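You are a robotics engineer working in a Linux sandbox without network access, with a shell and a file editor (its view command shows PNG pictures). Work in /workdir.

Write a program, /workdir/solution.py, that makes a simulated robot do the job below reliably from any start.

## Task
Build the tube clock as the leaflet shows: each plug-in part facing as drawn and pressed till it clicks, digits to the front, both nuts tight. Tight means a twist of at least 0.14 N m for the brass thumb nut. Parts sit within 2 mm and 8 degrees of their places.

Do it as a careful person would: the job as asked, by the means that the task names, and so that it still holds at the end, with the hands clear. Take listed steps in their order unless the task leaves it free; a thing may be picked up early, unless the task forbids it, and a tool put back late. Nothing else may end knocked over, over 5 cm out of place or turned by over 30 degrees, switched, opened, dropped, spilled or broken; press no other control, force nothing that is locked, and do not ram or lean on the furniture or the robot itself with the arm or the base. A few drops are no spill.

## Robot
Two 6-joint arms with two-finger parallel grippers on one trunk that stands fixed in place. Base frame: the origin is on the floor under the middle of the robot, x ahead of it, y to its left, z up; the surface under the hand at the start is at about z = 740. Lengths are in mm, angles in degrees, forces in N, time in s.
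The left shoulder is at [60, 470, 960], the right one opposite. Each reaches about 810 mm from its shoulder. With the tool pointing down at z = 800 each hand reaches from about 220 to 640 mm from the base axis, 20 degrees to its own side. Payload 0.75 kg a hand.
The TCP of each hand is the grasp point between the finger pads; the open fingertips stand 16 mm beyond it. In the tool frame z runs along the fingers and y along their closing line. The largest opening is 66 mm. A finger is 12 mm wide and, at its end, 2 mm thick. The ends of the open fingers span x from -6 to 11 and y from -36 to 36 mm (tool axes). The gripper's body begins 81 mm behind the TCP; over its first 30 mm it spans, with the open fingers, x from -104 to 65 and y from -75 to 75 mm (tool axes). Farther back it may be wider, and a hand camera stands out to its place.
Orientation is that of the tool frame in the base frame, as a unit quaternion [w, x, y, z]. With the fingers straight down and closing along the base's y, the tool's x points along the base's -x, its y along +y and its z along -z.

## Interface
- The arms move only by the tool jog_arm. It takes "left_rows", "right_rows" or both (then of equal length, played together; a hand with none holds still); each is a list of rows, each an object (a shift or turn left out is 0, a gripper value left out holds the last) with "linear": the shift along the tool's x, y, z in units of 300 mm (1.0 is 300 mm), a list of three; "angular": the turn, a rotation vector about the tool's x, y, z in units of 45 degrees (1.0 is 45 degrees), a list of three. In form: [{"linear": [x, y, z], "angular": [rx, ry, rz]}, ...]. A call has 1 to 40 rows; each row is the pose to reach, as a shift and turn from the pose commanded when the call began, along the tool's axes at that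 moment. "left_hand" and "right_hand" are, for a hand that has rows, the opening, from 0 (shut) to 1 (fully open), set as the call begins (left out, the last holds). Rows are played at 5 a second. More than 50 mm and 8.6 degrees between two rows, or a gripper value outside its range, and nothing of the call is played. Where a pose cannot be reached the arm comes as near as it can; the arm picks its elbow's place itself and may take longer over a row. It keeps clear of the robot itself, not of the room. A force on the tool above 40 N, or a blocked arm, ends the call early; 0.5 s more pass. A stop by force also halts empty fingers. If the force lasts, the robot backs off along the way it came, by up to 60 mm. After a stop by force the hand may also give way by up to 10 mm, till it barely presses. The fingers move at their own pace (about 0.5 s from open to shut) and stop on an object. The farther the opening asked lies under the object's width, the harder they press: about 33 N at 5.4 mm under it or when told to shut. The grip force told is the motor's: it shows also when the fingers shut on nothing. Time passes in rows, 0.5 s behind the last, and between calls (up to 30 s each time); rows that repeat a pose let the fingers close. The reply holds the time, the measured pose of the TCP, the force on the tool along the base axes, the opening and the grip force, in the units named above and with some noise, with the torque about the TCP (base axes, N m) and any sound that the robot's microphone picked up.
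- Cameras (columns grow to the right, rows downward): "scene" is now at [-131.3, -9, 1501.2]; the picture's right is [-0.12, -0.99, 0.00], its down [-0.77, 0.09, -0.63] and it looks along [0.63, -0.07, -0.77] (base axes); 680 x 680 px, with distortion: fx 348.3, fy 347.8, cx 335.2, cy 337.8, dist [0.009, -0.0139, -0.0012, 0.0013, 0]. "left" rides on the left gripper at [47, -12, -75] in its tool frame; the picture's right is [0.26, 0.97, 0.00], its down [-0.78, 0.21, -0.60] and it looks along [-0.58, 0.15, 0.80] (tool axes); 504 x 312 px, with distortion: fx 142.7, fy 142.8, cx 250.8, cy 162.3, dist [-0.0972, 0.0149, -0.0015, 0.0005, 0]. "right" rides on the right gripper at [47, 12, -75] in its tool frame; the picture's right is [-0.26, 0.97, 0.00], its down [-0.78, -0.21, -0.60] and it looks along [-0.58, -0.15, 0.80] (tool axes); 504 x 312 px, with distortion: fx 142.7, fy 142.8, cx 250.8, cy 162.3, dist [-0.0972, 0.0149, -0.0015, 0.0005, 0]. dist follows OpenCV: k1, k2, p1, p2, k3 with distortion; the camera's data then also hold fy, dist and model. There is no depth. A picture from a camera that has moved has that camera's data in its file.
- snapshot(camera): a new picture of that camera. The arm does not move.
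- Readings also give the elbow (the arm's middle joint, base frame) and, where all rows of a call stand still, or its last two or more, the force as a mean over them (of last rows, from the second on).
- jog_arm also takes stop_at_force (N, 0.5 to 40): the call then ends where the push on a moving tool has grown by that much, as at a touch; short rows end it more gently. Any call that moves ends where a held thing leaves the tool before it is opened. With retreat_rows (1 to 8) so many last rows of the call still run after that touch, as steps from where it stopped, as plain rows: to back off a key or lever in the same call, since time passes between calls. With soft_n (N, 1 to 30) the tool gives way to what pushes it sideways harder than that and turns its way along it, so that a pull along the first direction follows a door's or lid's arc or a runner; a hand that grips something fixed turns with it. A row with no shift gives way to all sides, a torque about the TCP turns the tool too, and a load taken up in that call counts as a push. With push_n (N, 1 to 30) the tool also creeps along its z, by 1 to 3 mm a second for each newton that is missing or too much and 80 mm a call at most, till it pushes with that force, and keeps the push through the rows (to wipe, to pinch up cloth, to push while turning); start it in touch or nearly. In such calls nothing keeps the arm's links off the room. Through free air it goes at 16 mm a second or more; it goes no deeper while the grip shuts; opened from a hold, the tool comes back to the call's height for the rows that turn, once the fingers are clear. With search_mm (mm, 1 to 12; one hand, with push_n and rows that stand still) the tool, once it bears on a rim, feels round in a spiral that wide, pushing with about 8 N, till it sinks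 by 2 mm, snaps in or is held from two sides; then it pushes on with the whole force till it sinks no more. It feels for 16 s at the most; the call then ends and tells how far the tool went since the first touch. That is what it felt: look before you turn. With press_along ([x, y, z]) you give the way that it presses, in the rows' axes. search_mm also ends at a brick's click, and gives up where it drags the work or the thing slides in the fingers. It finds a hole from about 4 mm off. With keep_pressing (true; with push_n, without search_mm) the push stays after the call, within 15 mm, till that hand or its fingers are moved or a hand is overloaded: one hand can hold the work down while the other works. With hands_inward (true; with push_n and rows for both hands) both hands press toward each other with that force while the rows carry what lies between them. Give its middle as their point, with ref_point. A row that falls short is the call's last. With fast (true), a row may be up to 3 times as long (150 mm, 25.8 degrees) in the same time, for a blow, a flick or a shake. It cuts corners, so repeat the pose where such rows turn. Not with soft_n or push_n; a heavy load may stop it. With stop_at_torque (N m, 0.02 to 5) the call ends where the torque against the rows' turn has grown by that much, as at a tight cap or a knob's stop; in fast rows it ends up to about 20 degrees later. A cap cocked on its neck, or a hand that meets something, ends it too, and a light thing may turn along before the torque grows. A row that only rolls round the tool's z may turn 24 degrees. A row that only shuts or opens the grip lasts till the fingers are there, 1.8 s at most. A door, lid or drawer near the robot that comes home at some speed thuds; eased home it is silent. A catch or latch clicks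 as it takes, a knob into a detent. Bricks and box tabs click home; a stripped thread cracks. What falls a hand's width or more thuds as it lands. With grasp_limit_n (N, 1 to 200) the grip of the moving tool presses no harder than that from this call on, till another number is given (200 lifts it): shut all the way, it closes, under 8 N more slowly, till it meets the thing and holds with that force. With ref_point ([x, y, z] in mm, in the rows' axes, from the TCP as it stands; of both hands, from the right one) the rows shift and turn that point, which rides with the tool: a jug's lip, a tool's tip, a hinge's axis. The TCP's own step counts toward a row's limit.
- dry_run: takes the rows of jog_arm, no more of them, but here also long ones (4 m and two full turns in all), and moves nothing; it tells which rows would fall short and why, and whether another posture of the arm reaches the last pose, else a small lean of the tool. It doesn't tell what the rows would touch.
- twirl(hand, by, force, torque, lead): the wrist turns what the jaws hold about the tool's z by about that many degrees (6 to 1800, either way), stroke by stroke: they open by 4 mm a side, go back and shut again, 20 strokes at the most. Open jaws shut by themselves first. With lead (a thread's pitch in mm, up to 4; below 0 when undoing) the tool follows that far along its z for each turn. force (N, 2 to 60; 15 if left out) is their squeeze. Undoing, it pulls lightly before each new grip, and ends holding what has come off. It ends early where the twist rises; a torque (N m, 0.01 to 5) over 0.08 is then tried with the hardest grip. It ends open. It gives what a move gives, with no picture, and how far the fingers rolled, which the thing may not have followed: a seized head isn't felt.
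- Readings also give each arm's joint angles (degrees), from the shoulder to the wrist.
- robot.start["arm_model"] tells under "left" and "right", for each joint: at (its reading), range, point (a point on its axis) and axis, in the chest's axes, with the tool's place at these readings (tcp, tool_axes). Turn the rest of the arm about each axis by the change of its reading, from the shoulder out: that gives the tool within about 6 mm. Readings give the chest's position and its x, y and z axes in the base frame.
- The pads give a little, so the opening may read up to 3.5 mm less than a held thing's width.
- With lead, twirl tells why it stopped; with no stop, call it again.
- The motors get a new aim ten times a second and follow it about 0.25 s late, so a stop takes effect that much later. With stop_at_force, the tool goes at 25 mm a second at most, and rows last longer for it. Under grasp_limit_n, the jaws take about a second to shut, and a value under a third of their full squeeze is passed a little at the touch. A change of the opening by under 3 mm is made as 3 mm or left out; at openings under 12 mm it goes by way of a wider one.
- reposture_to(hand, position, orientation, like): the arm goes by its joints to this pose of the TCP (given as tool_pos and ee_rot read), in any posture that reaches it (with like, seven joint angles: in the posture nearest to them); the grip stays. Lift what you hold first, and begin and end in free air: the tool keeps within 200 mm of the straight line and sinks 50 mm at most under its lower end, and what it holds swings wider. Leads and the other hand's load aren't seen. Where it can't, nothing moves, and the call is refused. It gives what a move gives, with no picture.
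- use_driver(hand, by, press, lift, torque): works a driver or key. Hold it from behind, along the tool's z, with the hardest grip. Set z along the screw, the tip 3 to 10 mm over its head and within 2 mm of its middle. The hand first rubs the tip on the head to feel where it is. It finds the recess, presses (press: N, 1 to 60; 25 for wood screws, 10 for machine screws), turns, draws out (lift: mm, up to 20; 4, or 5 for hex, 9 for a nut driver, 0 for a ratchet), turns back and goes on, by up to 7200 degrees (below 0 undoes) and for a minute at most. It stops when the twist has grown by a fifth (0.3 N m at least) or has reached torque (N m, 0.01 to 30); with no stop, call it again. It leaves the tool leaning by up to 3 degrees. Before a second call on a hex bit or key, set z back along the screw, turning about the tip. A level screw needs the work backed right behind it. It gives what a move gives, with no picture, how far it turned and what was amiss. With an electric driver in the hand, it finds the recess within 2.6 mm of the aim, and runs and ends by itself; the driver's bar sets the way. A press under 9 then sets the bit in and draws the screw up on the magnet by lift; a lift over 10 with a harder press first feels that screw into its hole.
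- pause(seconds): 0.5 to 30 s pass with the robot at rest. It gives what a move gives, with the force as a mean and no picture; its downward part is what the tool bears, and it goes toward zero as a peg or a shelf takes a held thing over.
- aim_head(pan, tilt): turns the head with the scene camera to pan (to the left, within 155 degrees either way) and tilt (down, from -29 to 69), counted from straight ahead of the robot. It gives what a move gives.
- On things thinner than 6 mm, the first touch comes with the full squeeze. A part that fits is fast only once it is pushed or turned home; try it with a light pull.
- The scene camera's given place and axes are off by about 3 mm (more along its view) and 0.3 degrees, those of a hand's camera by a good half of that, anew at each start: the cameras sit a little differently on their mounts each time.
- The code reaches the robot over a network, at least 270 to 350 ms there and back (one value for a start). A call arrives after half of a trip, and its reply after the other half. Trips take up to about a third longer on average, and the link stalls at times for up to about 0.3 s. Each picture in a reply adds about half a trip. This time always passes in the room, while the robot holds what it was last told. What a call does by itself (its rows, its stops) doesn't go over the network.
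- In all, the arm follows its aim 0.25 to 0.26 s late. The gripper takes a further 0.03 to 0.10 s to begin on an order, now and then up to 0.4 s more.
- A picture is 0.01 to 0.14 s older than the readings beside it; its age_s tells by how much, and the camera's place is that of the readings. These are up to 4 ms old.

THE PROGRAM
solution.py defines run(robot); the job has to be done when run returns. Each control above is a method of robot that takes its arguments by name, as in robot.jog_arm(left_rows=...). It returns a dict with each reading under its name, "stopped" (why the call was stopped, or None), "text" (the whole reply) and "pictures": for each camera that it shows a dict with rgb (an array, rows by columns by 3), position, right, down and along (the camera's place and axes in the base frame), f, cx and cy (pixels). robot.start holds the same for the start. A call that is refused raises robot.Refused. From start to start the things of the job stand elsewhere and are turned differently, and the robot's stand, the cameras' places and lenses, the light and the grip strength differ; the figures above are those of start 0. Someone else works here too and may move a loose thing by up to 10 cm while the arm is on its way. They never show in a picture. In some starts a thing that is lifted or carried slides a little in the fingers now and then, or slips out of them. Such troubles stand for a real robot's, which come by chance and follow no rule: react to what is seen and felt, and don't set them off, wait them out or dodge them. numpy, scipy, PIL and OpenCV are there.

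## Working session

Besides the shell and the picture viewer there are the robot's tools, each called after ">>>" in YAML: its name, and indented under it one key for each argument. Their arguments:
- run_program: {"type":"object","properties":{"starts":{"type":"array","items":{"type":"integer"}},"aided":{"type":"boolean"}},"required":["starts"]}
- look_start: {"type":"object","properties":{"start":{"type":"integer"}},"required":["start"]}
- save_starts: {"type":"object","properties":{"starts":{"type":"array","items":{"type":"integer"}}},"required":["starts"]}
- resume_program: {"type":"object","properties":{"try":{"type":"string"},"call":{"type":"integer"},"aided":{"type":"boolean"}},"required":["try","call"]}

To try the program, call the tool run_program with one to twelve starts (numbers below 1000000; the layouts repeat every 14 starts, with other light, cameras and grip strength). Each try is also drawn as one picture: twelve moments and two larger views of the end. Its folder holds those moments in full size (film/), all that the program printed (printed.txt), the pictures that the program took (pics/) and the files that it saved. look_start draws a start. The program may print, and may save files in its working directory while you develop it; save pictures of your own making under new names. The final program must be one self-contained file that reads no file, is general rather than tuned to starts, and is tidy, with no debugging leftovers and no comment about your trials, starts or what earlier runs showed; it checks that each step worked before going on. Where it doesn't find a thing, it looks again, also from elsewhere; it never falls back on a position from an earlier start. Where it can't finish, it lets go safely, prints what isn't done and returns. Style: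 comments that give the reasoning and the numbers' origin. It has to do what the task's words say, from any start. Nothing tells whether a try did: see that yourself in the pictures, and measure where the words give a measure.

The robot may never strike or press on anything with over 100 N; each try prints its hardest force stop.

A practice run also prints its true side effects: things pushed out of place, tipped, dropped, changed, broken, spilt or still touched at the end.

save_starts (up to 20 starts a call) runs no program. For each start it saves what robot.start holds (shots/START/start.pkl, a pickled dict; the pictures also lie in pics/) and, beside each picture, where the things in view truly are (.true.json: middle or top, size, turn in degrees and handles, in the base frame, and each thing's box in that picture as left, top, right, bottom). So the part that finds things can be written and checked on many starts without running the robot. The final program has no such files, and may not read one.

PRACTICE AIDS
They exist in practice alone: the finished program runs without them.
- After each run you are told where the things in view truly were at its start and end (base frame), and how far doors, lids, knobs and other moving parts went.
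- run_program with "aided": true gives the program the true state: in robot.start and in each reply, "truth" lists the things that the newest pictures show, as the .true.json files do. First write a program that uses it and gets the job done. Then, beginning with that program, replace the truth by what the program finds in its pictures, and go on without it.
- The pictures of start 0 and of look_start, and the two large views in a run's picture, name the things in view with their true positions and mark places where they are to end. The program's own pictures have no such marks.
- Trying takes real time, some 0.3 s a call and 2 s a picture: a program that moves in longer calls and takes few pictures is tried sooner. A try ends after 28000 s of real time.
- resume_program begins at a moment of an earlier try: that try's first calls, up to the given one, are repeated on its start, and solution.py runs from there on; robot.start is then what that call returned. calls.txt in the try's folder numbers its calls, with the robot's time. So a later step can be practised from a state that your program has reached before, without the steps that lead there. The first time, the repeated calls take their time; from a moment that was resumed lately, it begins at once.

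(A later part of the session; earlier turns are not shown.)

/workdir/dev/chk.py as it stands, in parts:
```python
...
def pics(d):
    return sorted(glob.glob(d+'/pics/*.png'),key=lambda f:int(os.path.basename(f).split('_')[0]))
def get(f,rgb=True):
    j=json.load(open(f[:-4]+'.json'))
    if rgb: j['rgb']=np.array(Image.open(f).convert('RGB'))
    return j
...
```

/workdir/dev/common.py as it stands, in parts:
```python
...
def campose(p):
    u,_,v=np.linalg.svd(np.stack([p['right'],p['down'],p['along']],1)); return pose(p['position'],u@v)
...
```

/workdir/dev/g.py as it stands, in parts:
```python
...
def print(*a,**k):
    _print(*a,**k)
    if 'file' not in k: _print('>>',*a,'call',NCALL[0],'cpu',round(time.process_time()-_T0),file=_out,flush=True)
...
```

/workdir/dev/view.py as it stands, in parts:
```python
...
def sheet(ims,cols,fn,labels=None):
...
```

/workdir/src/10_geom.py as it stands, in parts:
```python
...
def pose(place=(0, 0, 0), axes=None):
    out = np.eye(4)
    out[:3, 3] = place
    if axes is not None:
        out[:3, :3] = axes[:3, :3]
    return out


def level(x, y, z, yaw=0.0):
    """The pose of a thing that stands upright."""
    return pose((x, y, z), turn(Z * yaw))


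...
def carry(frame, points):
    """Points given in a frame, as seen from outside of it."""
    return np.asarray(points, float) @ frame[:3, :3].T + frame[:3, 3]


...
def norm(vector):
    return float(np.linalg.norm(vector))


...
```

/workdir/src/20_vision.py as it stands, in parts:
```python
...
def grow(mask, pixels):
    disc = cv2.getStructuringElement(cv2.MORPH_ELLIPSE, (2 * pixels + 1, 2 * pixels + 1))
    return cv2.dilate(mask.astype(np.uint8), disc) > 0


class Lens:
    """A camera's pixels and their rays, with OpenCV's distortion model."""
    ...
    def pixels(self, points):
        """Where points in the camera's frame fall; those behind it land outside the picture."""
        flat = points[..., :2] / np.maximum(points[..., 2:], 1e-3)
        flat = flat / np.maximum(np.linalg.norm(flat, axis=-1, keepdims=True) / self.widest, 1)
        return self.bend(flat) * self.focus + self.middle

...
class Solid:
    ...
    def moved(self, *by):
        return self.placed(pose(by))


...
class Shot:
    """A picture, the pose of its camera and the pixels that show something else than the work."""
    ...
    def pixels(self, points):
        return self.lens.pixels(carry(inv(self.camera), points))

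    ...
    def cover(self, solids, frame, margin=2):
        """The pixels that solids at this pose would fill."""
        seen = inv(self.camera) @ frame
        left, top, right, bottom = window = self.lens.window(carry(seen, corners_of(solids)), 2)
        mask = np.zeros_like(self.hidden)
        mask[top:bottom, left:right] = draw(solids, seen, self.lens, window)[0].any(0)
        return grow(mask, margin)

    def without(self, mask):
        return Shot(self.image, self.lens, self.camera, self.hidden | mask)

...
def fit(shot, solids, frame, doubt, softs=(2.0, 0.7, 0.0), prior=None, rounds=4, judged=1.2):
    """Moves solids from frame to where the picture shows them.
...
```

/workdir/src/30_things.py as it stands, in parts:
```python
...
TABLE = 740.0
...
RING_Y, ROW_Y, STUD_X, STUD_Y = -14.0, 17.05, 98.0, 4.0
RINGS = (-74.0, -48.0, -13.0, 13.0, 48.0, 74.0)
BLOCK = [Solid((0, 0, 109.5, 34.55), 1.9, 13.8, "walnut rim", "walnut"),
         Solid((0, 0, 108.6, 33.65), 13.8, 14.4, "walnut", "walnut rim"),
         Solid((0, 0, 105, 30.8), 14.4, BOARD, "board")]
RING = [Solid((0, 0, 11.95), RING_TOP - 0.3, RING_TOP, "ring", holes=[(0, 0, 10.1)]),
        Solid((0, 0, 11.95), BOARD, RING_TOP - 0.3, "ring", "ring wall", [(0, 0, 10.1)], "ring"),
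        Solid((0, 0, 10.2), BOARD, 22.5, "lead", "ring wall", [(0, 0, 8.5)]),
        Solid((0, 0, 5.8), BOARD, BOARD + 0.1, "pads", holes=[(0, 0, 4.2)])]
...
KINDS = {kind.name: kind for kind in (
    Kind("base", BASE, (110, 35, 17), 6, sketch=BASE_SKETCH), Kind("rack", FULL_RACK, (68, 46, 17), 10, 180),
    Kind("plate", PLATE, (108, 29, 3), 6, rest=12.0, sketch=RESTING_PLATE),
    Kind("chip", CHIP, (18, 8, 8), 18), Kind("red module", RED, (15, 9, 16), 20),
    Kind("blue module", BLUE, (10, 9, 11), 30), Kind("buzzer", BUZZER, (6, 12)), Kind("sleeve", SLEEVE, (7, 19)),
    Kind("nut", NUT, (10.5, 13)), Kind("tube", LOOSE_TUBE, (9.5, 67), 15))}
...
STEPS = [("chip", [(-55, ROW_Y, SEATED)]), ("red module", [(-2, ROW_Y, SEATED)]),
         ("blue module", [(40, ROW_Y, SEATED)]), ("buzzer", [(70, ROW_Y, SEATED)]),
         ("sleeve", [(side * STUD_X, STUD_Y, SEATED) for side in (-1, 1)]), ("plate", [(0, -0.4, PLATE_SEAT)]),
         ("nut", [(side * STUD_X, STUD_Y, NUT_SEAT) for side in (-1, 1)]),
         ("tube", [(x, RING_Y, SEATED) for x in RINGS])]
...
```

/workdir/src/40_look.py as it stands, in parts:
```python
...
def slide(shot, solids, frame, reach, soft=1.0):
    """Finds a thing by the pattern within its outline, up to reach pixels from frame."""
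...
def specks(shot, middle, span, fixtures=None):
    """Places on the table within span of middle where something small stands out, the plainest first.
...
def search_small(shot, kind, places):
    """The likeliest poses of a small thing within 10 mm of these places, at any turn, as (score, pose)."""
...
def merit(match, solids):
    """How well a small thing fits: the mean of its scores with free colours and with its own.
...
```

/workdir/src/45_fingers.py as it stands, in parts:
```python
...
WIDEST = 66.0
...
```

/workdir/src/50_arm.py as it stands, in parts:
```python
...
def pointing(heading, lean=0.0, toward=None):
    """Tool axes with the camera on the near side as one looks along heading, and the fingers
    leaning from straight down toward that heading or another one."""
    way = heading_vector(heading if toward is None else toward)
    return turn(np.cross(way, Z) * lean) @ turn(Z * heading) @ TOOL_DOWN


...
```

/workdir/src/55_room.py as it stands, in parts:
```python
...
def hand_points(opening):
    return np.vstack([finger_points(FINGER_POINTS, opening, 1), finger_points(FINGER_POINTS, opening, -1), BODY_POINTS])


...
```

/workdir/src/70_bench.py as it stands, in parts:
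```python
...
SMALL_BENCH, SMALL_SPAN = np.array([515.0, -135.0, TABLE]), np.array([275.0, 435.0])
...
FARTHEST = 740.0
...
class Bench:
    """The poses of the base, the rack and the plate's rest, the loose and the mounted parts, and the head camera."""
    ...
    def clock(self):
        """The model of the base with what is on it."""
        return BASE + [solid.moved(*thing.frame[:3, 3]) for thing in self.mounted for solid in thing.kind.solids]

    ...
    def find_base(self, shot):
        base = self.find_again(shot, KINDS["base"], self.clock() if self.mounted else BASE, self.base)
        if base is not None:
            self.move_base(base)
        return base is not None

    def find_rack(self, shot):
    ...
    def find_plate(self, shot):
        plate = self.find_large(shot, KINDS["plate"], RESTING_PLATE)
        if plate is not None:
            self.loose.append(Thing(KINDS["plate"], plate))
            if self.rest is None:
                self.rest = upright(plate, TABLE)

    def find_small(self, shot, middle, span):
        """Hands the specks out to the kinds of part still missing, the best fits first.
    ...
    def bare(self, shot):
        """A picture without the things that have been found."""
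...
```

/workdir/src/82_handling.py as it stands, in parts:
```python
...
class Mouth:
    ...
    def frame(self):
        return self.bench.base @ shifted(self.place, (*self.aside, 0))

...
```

View /workdir/v/a.png

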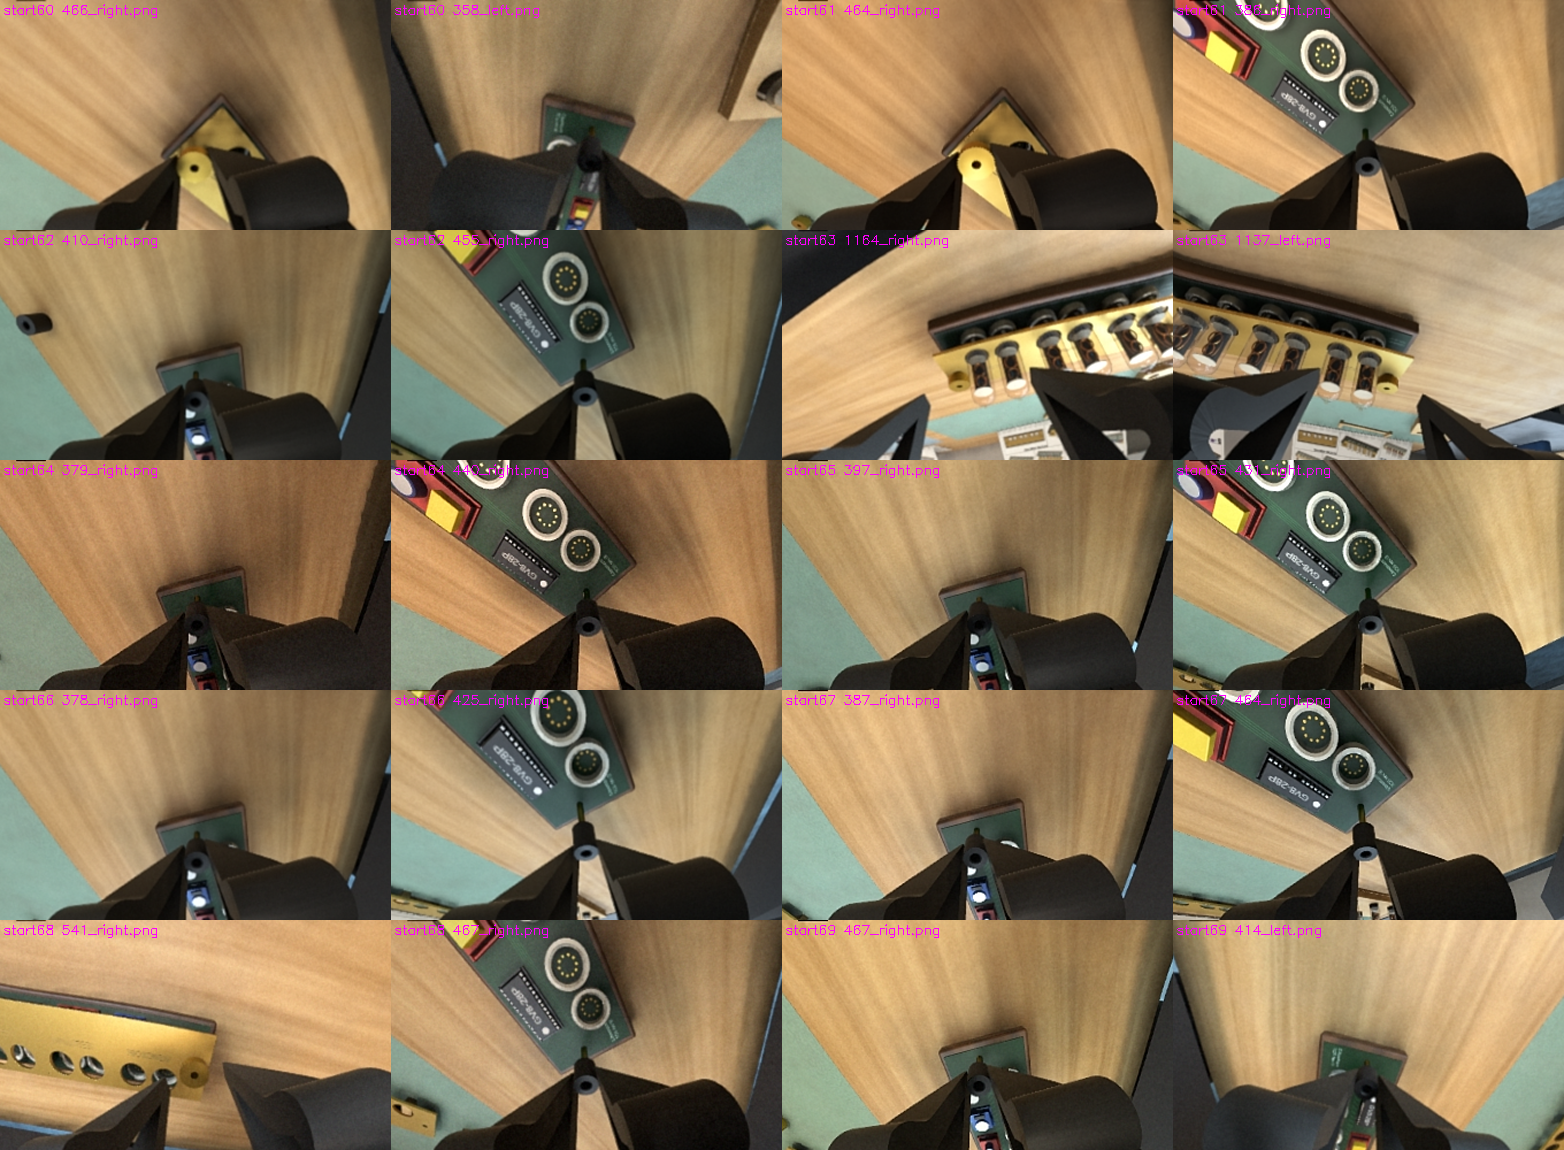

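```bash
cd /workdir/dev; export OMP_NUM_THREADS=1; cat > chk2.py <<'E'
# For unaided runs: each module in its socket, redrawn from above out of the picture that shows it best.
from chk import *
import multiprocessing as mp
NAMES4=['chip','red module','blue module','buzzer']
SEATS={n:level(*dict(STEPS)[n][0]) for n in NAMES4}
TOPS={'chip':7.9,'red module':12,'blue module':9,'buzzer':12}
def one(d):
    best={}; base=level(300,-15,TABLE,-90); L={}; M={}
    for side in ('left','right'):
        j=get(f'{d}/pics/000_{side}.png'); L[side]=Lens(j)
    for f in pics(d):
        n=int(os.path.basename(f).split('_')[0])
        if 'scene' in f or not 180<n<560: continue
        c=campose(get(f,False)); side='left' if 'left' in f else 'right'
        tip=c[:3,3]+c[:3,:3]@np.array([0,-10,100.])
        if not (abs(tip[0]-320)<130 and abs(tip[1])<220 and tip[2]<880): continue
        j=get(f); dark=np.zeros(j['rgb'].shape[:2],bool); dark[250:]=1
        sh=Shot(j['rgb'],L[side],c,dark)
        model=BLOCK+[s.moved(x,RING_Y,0) for x in RINGS for s in RING]
        found=max((slide(sh,model,base@level(0,0,0,y),35,1.5) for y in (0,6,-6)),key=first_of)
        m=fit(sh,model,found[1],(10,10,10,5,5,5),(3,1.5,0.7,0),rounds=5)
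        if m.score<0.3: continue
        for name in NAMES4:
            k=KINDS[name]; fr=m.frame@SEATS[name]
            a=fit(sh,k.solids,fr,(1.5,1.5,1,1,1,.01 if k.round else 3),(1,0))
            px=sh.cover(k.solids,a.frame,0).sum()
            if px<150 or a.shown<.8: continue
            q=merit(a,k.solids)
            b=fit(sh,k.solids,fr@level(0,0,0,180),(1.5,1.5,1,1,1,.01 if k.round else 3),(1,0)); qb=merit(b,k.solids)
            v=max(q,qb)+min(px,900)/6000
            if v>best.get(name,(0,))[0]:
                g=np.stack(np.meshgrid(np.linspace(-22,22,176),np.linspace(14,-14,112)),-1); P=carry(fr,np.dstack([g,np.full(g.shape[:2],TOPS[name])]))
                best[name]=(v,cv2.remap(j['rgb'],sh.pixels(P).astype(np.float32),None,cv2.INTER_CUBIC),f'{d[-2:]} #{n} {q:.2f}/{qb:.2f}')
    return [best.get(n,(0,np.zeros((112,176,3)),'none'))[1:] for n in NAMES4]
if __name__=='__main__':
    with mp.Pool(2) as p: R=sum(p.map(one,sorted(glob.glob(f'/workdir/runs/{sys.argv[1]}_*')),1),[])
    sheet([r[0] for r in R],8,'/workdir/v/a.png',[r[1] for r in R])
E
time python chk2.py 067
```

```text
real	2m33.789s
user	5m1.781s
sys	0m0.770s
```

View /workdir/v/a.png

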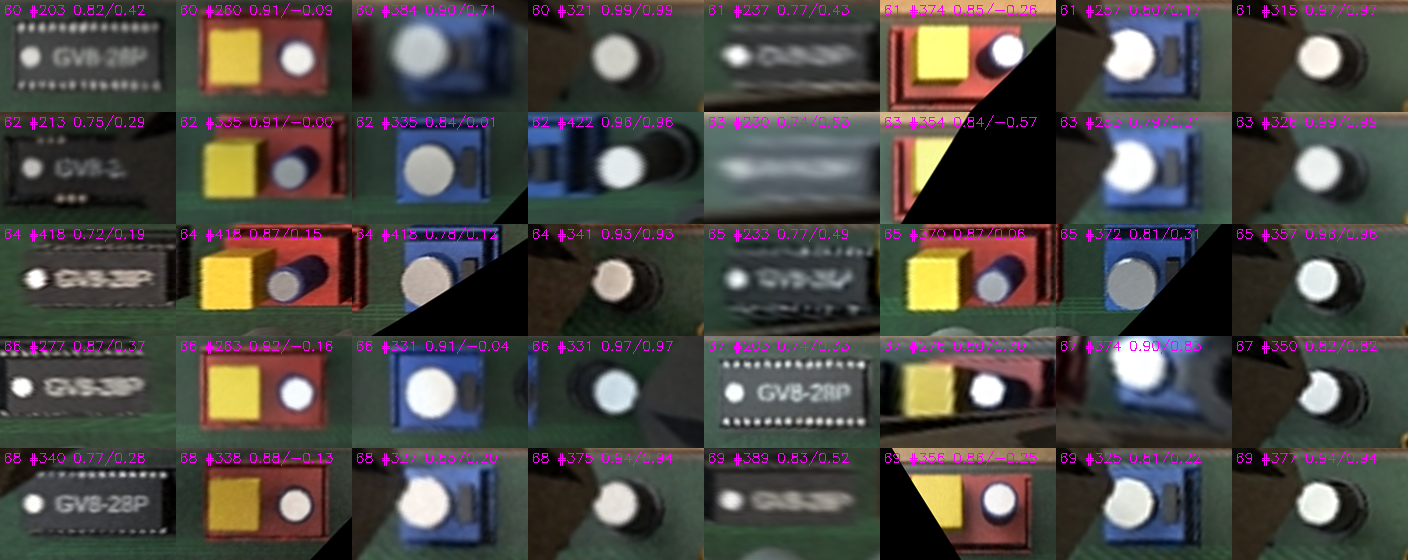

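```bash
cd /workdir/dev; export OMP_NUM_THREADS=1; cat > m6.py <<'E'
from chk import *
d='/workdir/runs/067_start65'
F=[f for f in pics(d) if 60<int(os.path.basename(f).split('_')[0])<215]
for f in F:
    c=campose(get(f,False)); print(os.path.basename(f),c[:3,3].round(),end=' | ')
F=[f for f in F if int(os.path.basename(f).split('_')[0])>=96][:20]
ims=[get(f)['rgb'] for f in F]
ims=[up(i[270:470,170:640],.8) if i.shape[0]>600 else up(i,.75) for i in ims]
sheet(ims,4,'/workdir/v/a.png',[os.path.basename(f) for f in F])
E
python m6.py
```

```text
061_scene.png [-131.    5. 1500.] | 065_right.png [ 239. -106.  884.] | 068_right.png [232.  52. 904.] | 070_right.png [325. -72. 912.] | 076_left.png [269.  -8. 979.] | 078_left.png [284. -38. 941.] | 081_left.png [241. -95. 920.] | 083_left.png [246.  64. 892.] | 086_left.png [394.  19. 912.] | 088_left.png [197.  -1. 953.] | 091_left.png [336.  23. 932.] | 096_scene.png [-131.    5. 1500.] | 102_scene.png [-131.    5. 1500.] | 106_right.png [ 641. -651.  931.] | 110_scene.png [-131.    5. 1500.] | 113_right.png [ 640. -502.  948.] | 116_right.png [ 646. -622.  948.] | 121_scene.png [-131.    5. 1500.] | 124_right.png [ 639. -499.  956.] | 127_right.png [ 646. -621.  944.] | 131_scene.png [-131.    5. 1500.] | 134_left.png [415.  65. 874.] | 137_left.png [399.  13. 868.] | 139_left.png [465. 106. 869.] | 143_left.png [456.   0. 894.] | 145_left.png [456.  -0. 850.] | 164_left.png [457.  -0. 839.] | 168_left.png [312.  73. 884.] | 170_left.png [313.  73. 867.] | 191_left.png [310.  76. 884.] | 206_right.png [ 506. -135.  885.] | 209_right.png [ 511. -131.  857.] | 
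```

View /workdir/v/a.png

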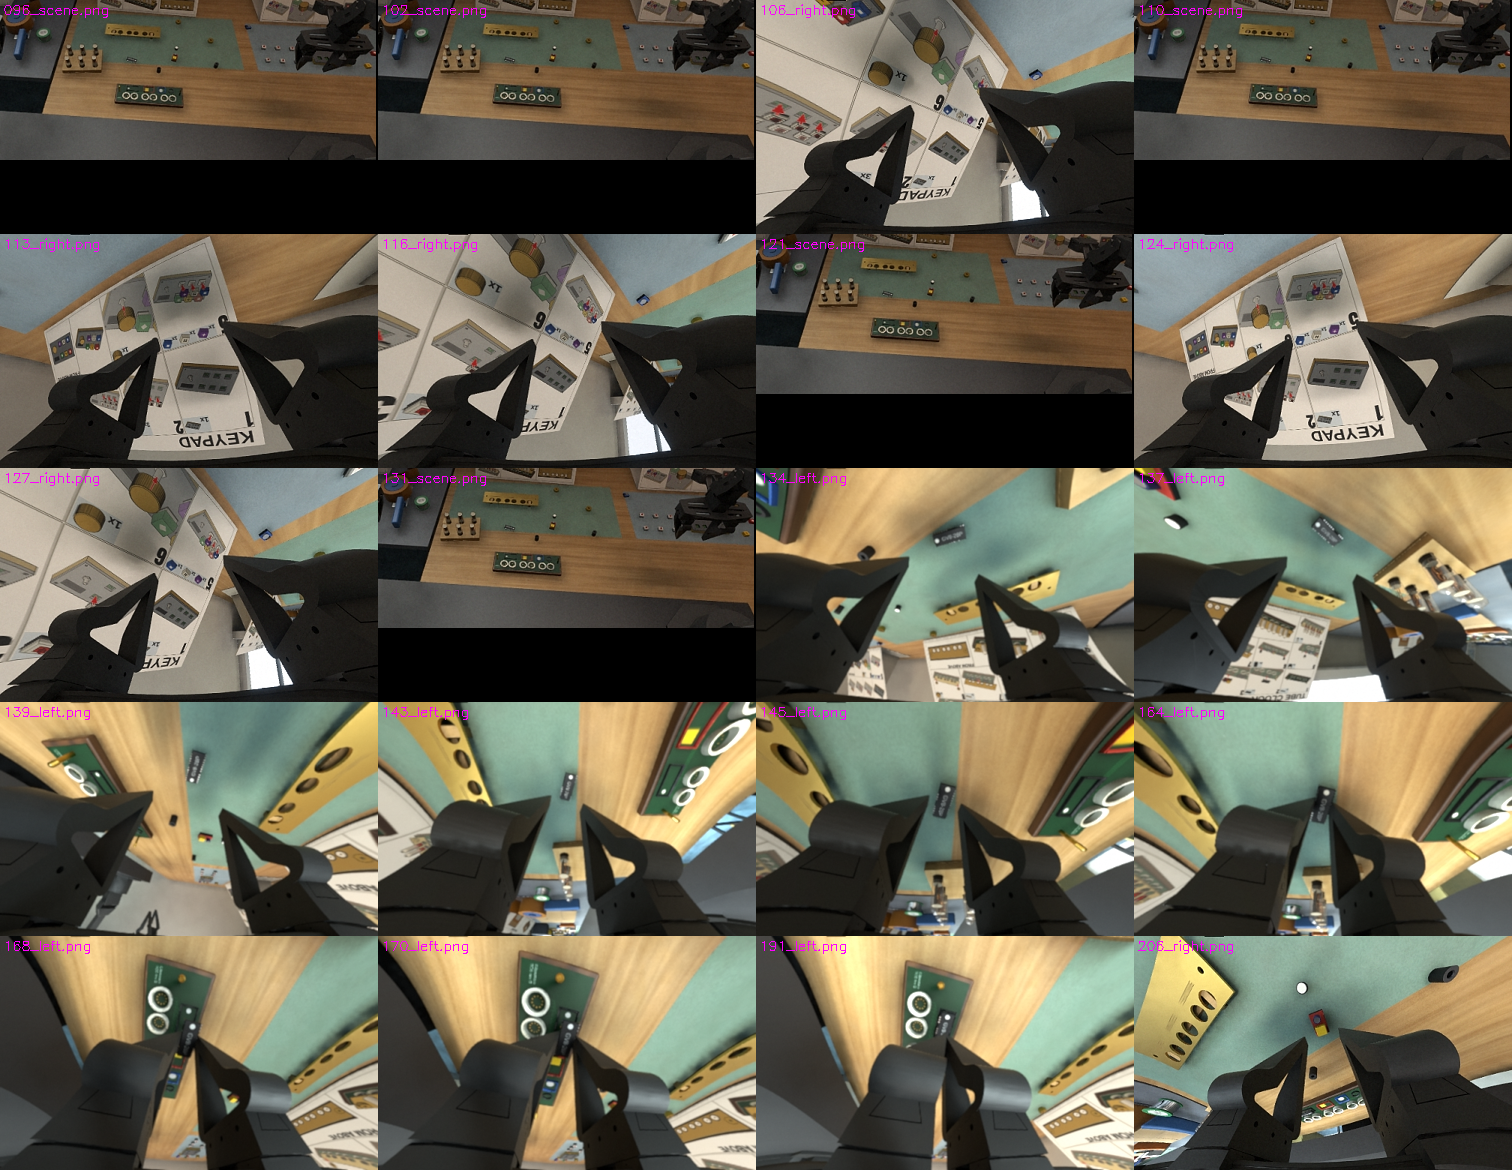

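```bash
cd /workdir/dev; export OMP_NUM_THREADS=1; cat > m7.py <<'E'
from chk import *
import types, multiprocessing as mp
def head(f):
    j=get(f); L=Lens(j); L.blur=.6; shot=Shot(j['rgb'],L,campose(j))
    hands=np.zeros(shot.hidden.shape,np.uint8)
    for s in (1,-1): cv2.fillPoly(hands,[cv2.convexHull(shot.pixels(carry(pose((300,s*430,960),pointing(0)),hand_points(WIDEST))).astype(np.int32))],1)
    shot=shot.without(grow(hands,6))
    b=Bench.__new__(Bench); b.link=types.SimpleNamespace(arms=[types.SimpleNamespace(shoulder=np.array([60,s*470,960.])) for s in (1,-1)])
    b.base=b.rack=b.rest=b.fixtures=None; b.loose=[];b.mounted=[];b.failures=[];b.lost={}; b.lens=L
    b.find_base(shot); b.find_rack(shot.without(shot.cover(b.clock(),b.base,1))); b.find_plate(b.bare(shot))
    return b,shot
def one(f):
    b,shot=head(f); sh=b.bare(shot)
    pl=[p for p in specks(sh,SMALL_BENCH,SMALL_SPAN) if min(norm((p-a.shoulder)[:2]) for a in b.link.arms)<FARTHEST][:45]
    out=[f[-28:]]
    for n in ('chip',):
        out.append(str((n,[(round(s,2),round(float(sh.hidden[sh.cover(KINDS[n].solids,fr,1)].mean()),2),fr[:2,3].round().tolist()) for s,fr in search_small(sh,KINDS[n],pl)])))
    b.find_small(shot,SMALL_BENCH,SMALL_SPAN); out.append(str([(t.kind.name[:4],t.frame[:2,3].round().tolist()) for t in b.loose if not t.racked]))
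    return '\n  '.join(out)
if __name__=='__main__':
    F=[f for d in sys.argv[1:] for f in pics('/workdir/runs/'+d)[3:] if 'scene' in f and int(os.path.basename(f).split('_')[0])<100]
    with mp.Pool(2) as p: print('\n'.join(p.map(one,F,1)))
E
time python m7.py 067_start65 067_start62
```

```text
7_start65/pics/004_scene.png
  ('chip', [(0.71, 0.0, [449.0, -257.0]), (0.67, 0.0, [417.0, -50.0]), (0.62, 0.0, [645.0, -413.0]), (0.59, 0.0, [797.0, -557.0]), (0.54, 0.16, [793.0, -573.0]), (0.5, 0.0, [556.0, -250.0])])
  [('plat', [589.0, 54.0]), ('slee', [406.0, -51.0]), ('slee', [441.0, -253.0]), ('buzz', [515.0, -116.0]), ('nut', [560.0, -247.0]), ('blue', [649.0, -411.0]), ('red ', [472.0, -109.0]), ('nut', [654.0, -128.0]), ('chip', [797.0, -557.0])]
7_start65/pics/061_scene.png
  ('chip', [(0.71, 0.0, [449.0, -257.0]), (0.7, 0.0, [417.0, -50.0]), (0.62, 0.0, [645.0, -413.0]), (0.6, 0.0, [797.0, -557.0]), (0.55, 0.16, [793.0, -573.0]), (0.48, 0.0, [556.0, -253.0])])
  [('plat', [589.0, 54.0]), ('slee', [406.0, -51.0]), ('slee', [441.0, -253.0]), ('buzz', [515.0, -116.0]), ('nut', [560.0, -250.0]), ('blue', [649.0, -411.0]), ('red ', [472.0, -109.0]), ('nut', [654.0, -131.0]), ('chip', [797.0, -557.0])]
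7_start65/pics/096_scene.png
  ('chip', [(0.7, 0.0, [449.0, -257.0]), (0.69, 0.0, [417.0, -50.0]), (0.63, 0.0, [645.0, -413.0]), (0.6, 0.0, [797.0, -557.0]), (0.54, 0.16, [793.0, -573.0]), (0.49, 0.0, [556.0, -253.0])])
  [('plat', [589.0, 54.0]), ('slee', [406.0, -51.0]), ('slee', [441.0, -253.0]), ('buzz', [515.0, -116.0]), ('nut', [560.0, -250.0]), ('blue', [649.0, -411.0]), ('red ', [472.0, -109.0]), ('nut', [654.0, -131.0]), ('chip', [797.0, -557.0])]
7_start62/pics/004_scene.png
  ('chip', [(0.81, 0.0, [353.0, 17.0]), (0.74, 0.14, [543.0, -526.0]), (0.71, 0.0, [427.0, -192.0]), (0.65, 0.51, [500.0, -528.0]), (0.63, 0.0, [509.0, -91.0]), (0.62, 0.0, [372.0, -202.0])])
  [('plat', [633.0, 92.0]), ('slee', [363.0, -199.0]), ('slee', [417.0, -188.0]), ('nut', [571.0, -210.0]), ('buzz', [392.0, -44.0]), ('red ', [517.0, -94.0]), ('nut', [655.0, -168.0]), ('chip', [353.0, 17.0]), ('blue', [442.0, -79.0])]
real	0m28.733s
user	0m51.832s
sys	0m0.402s
```

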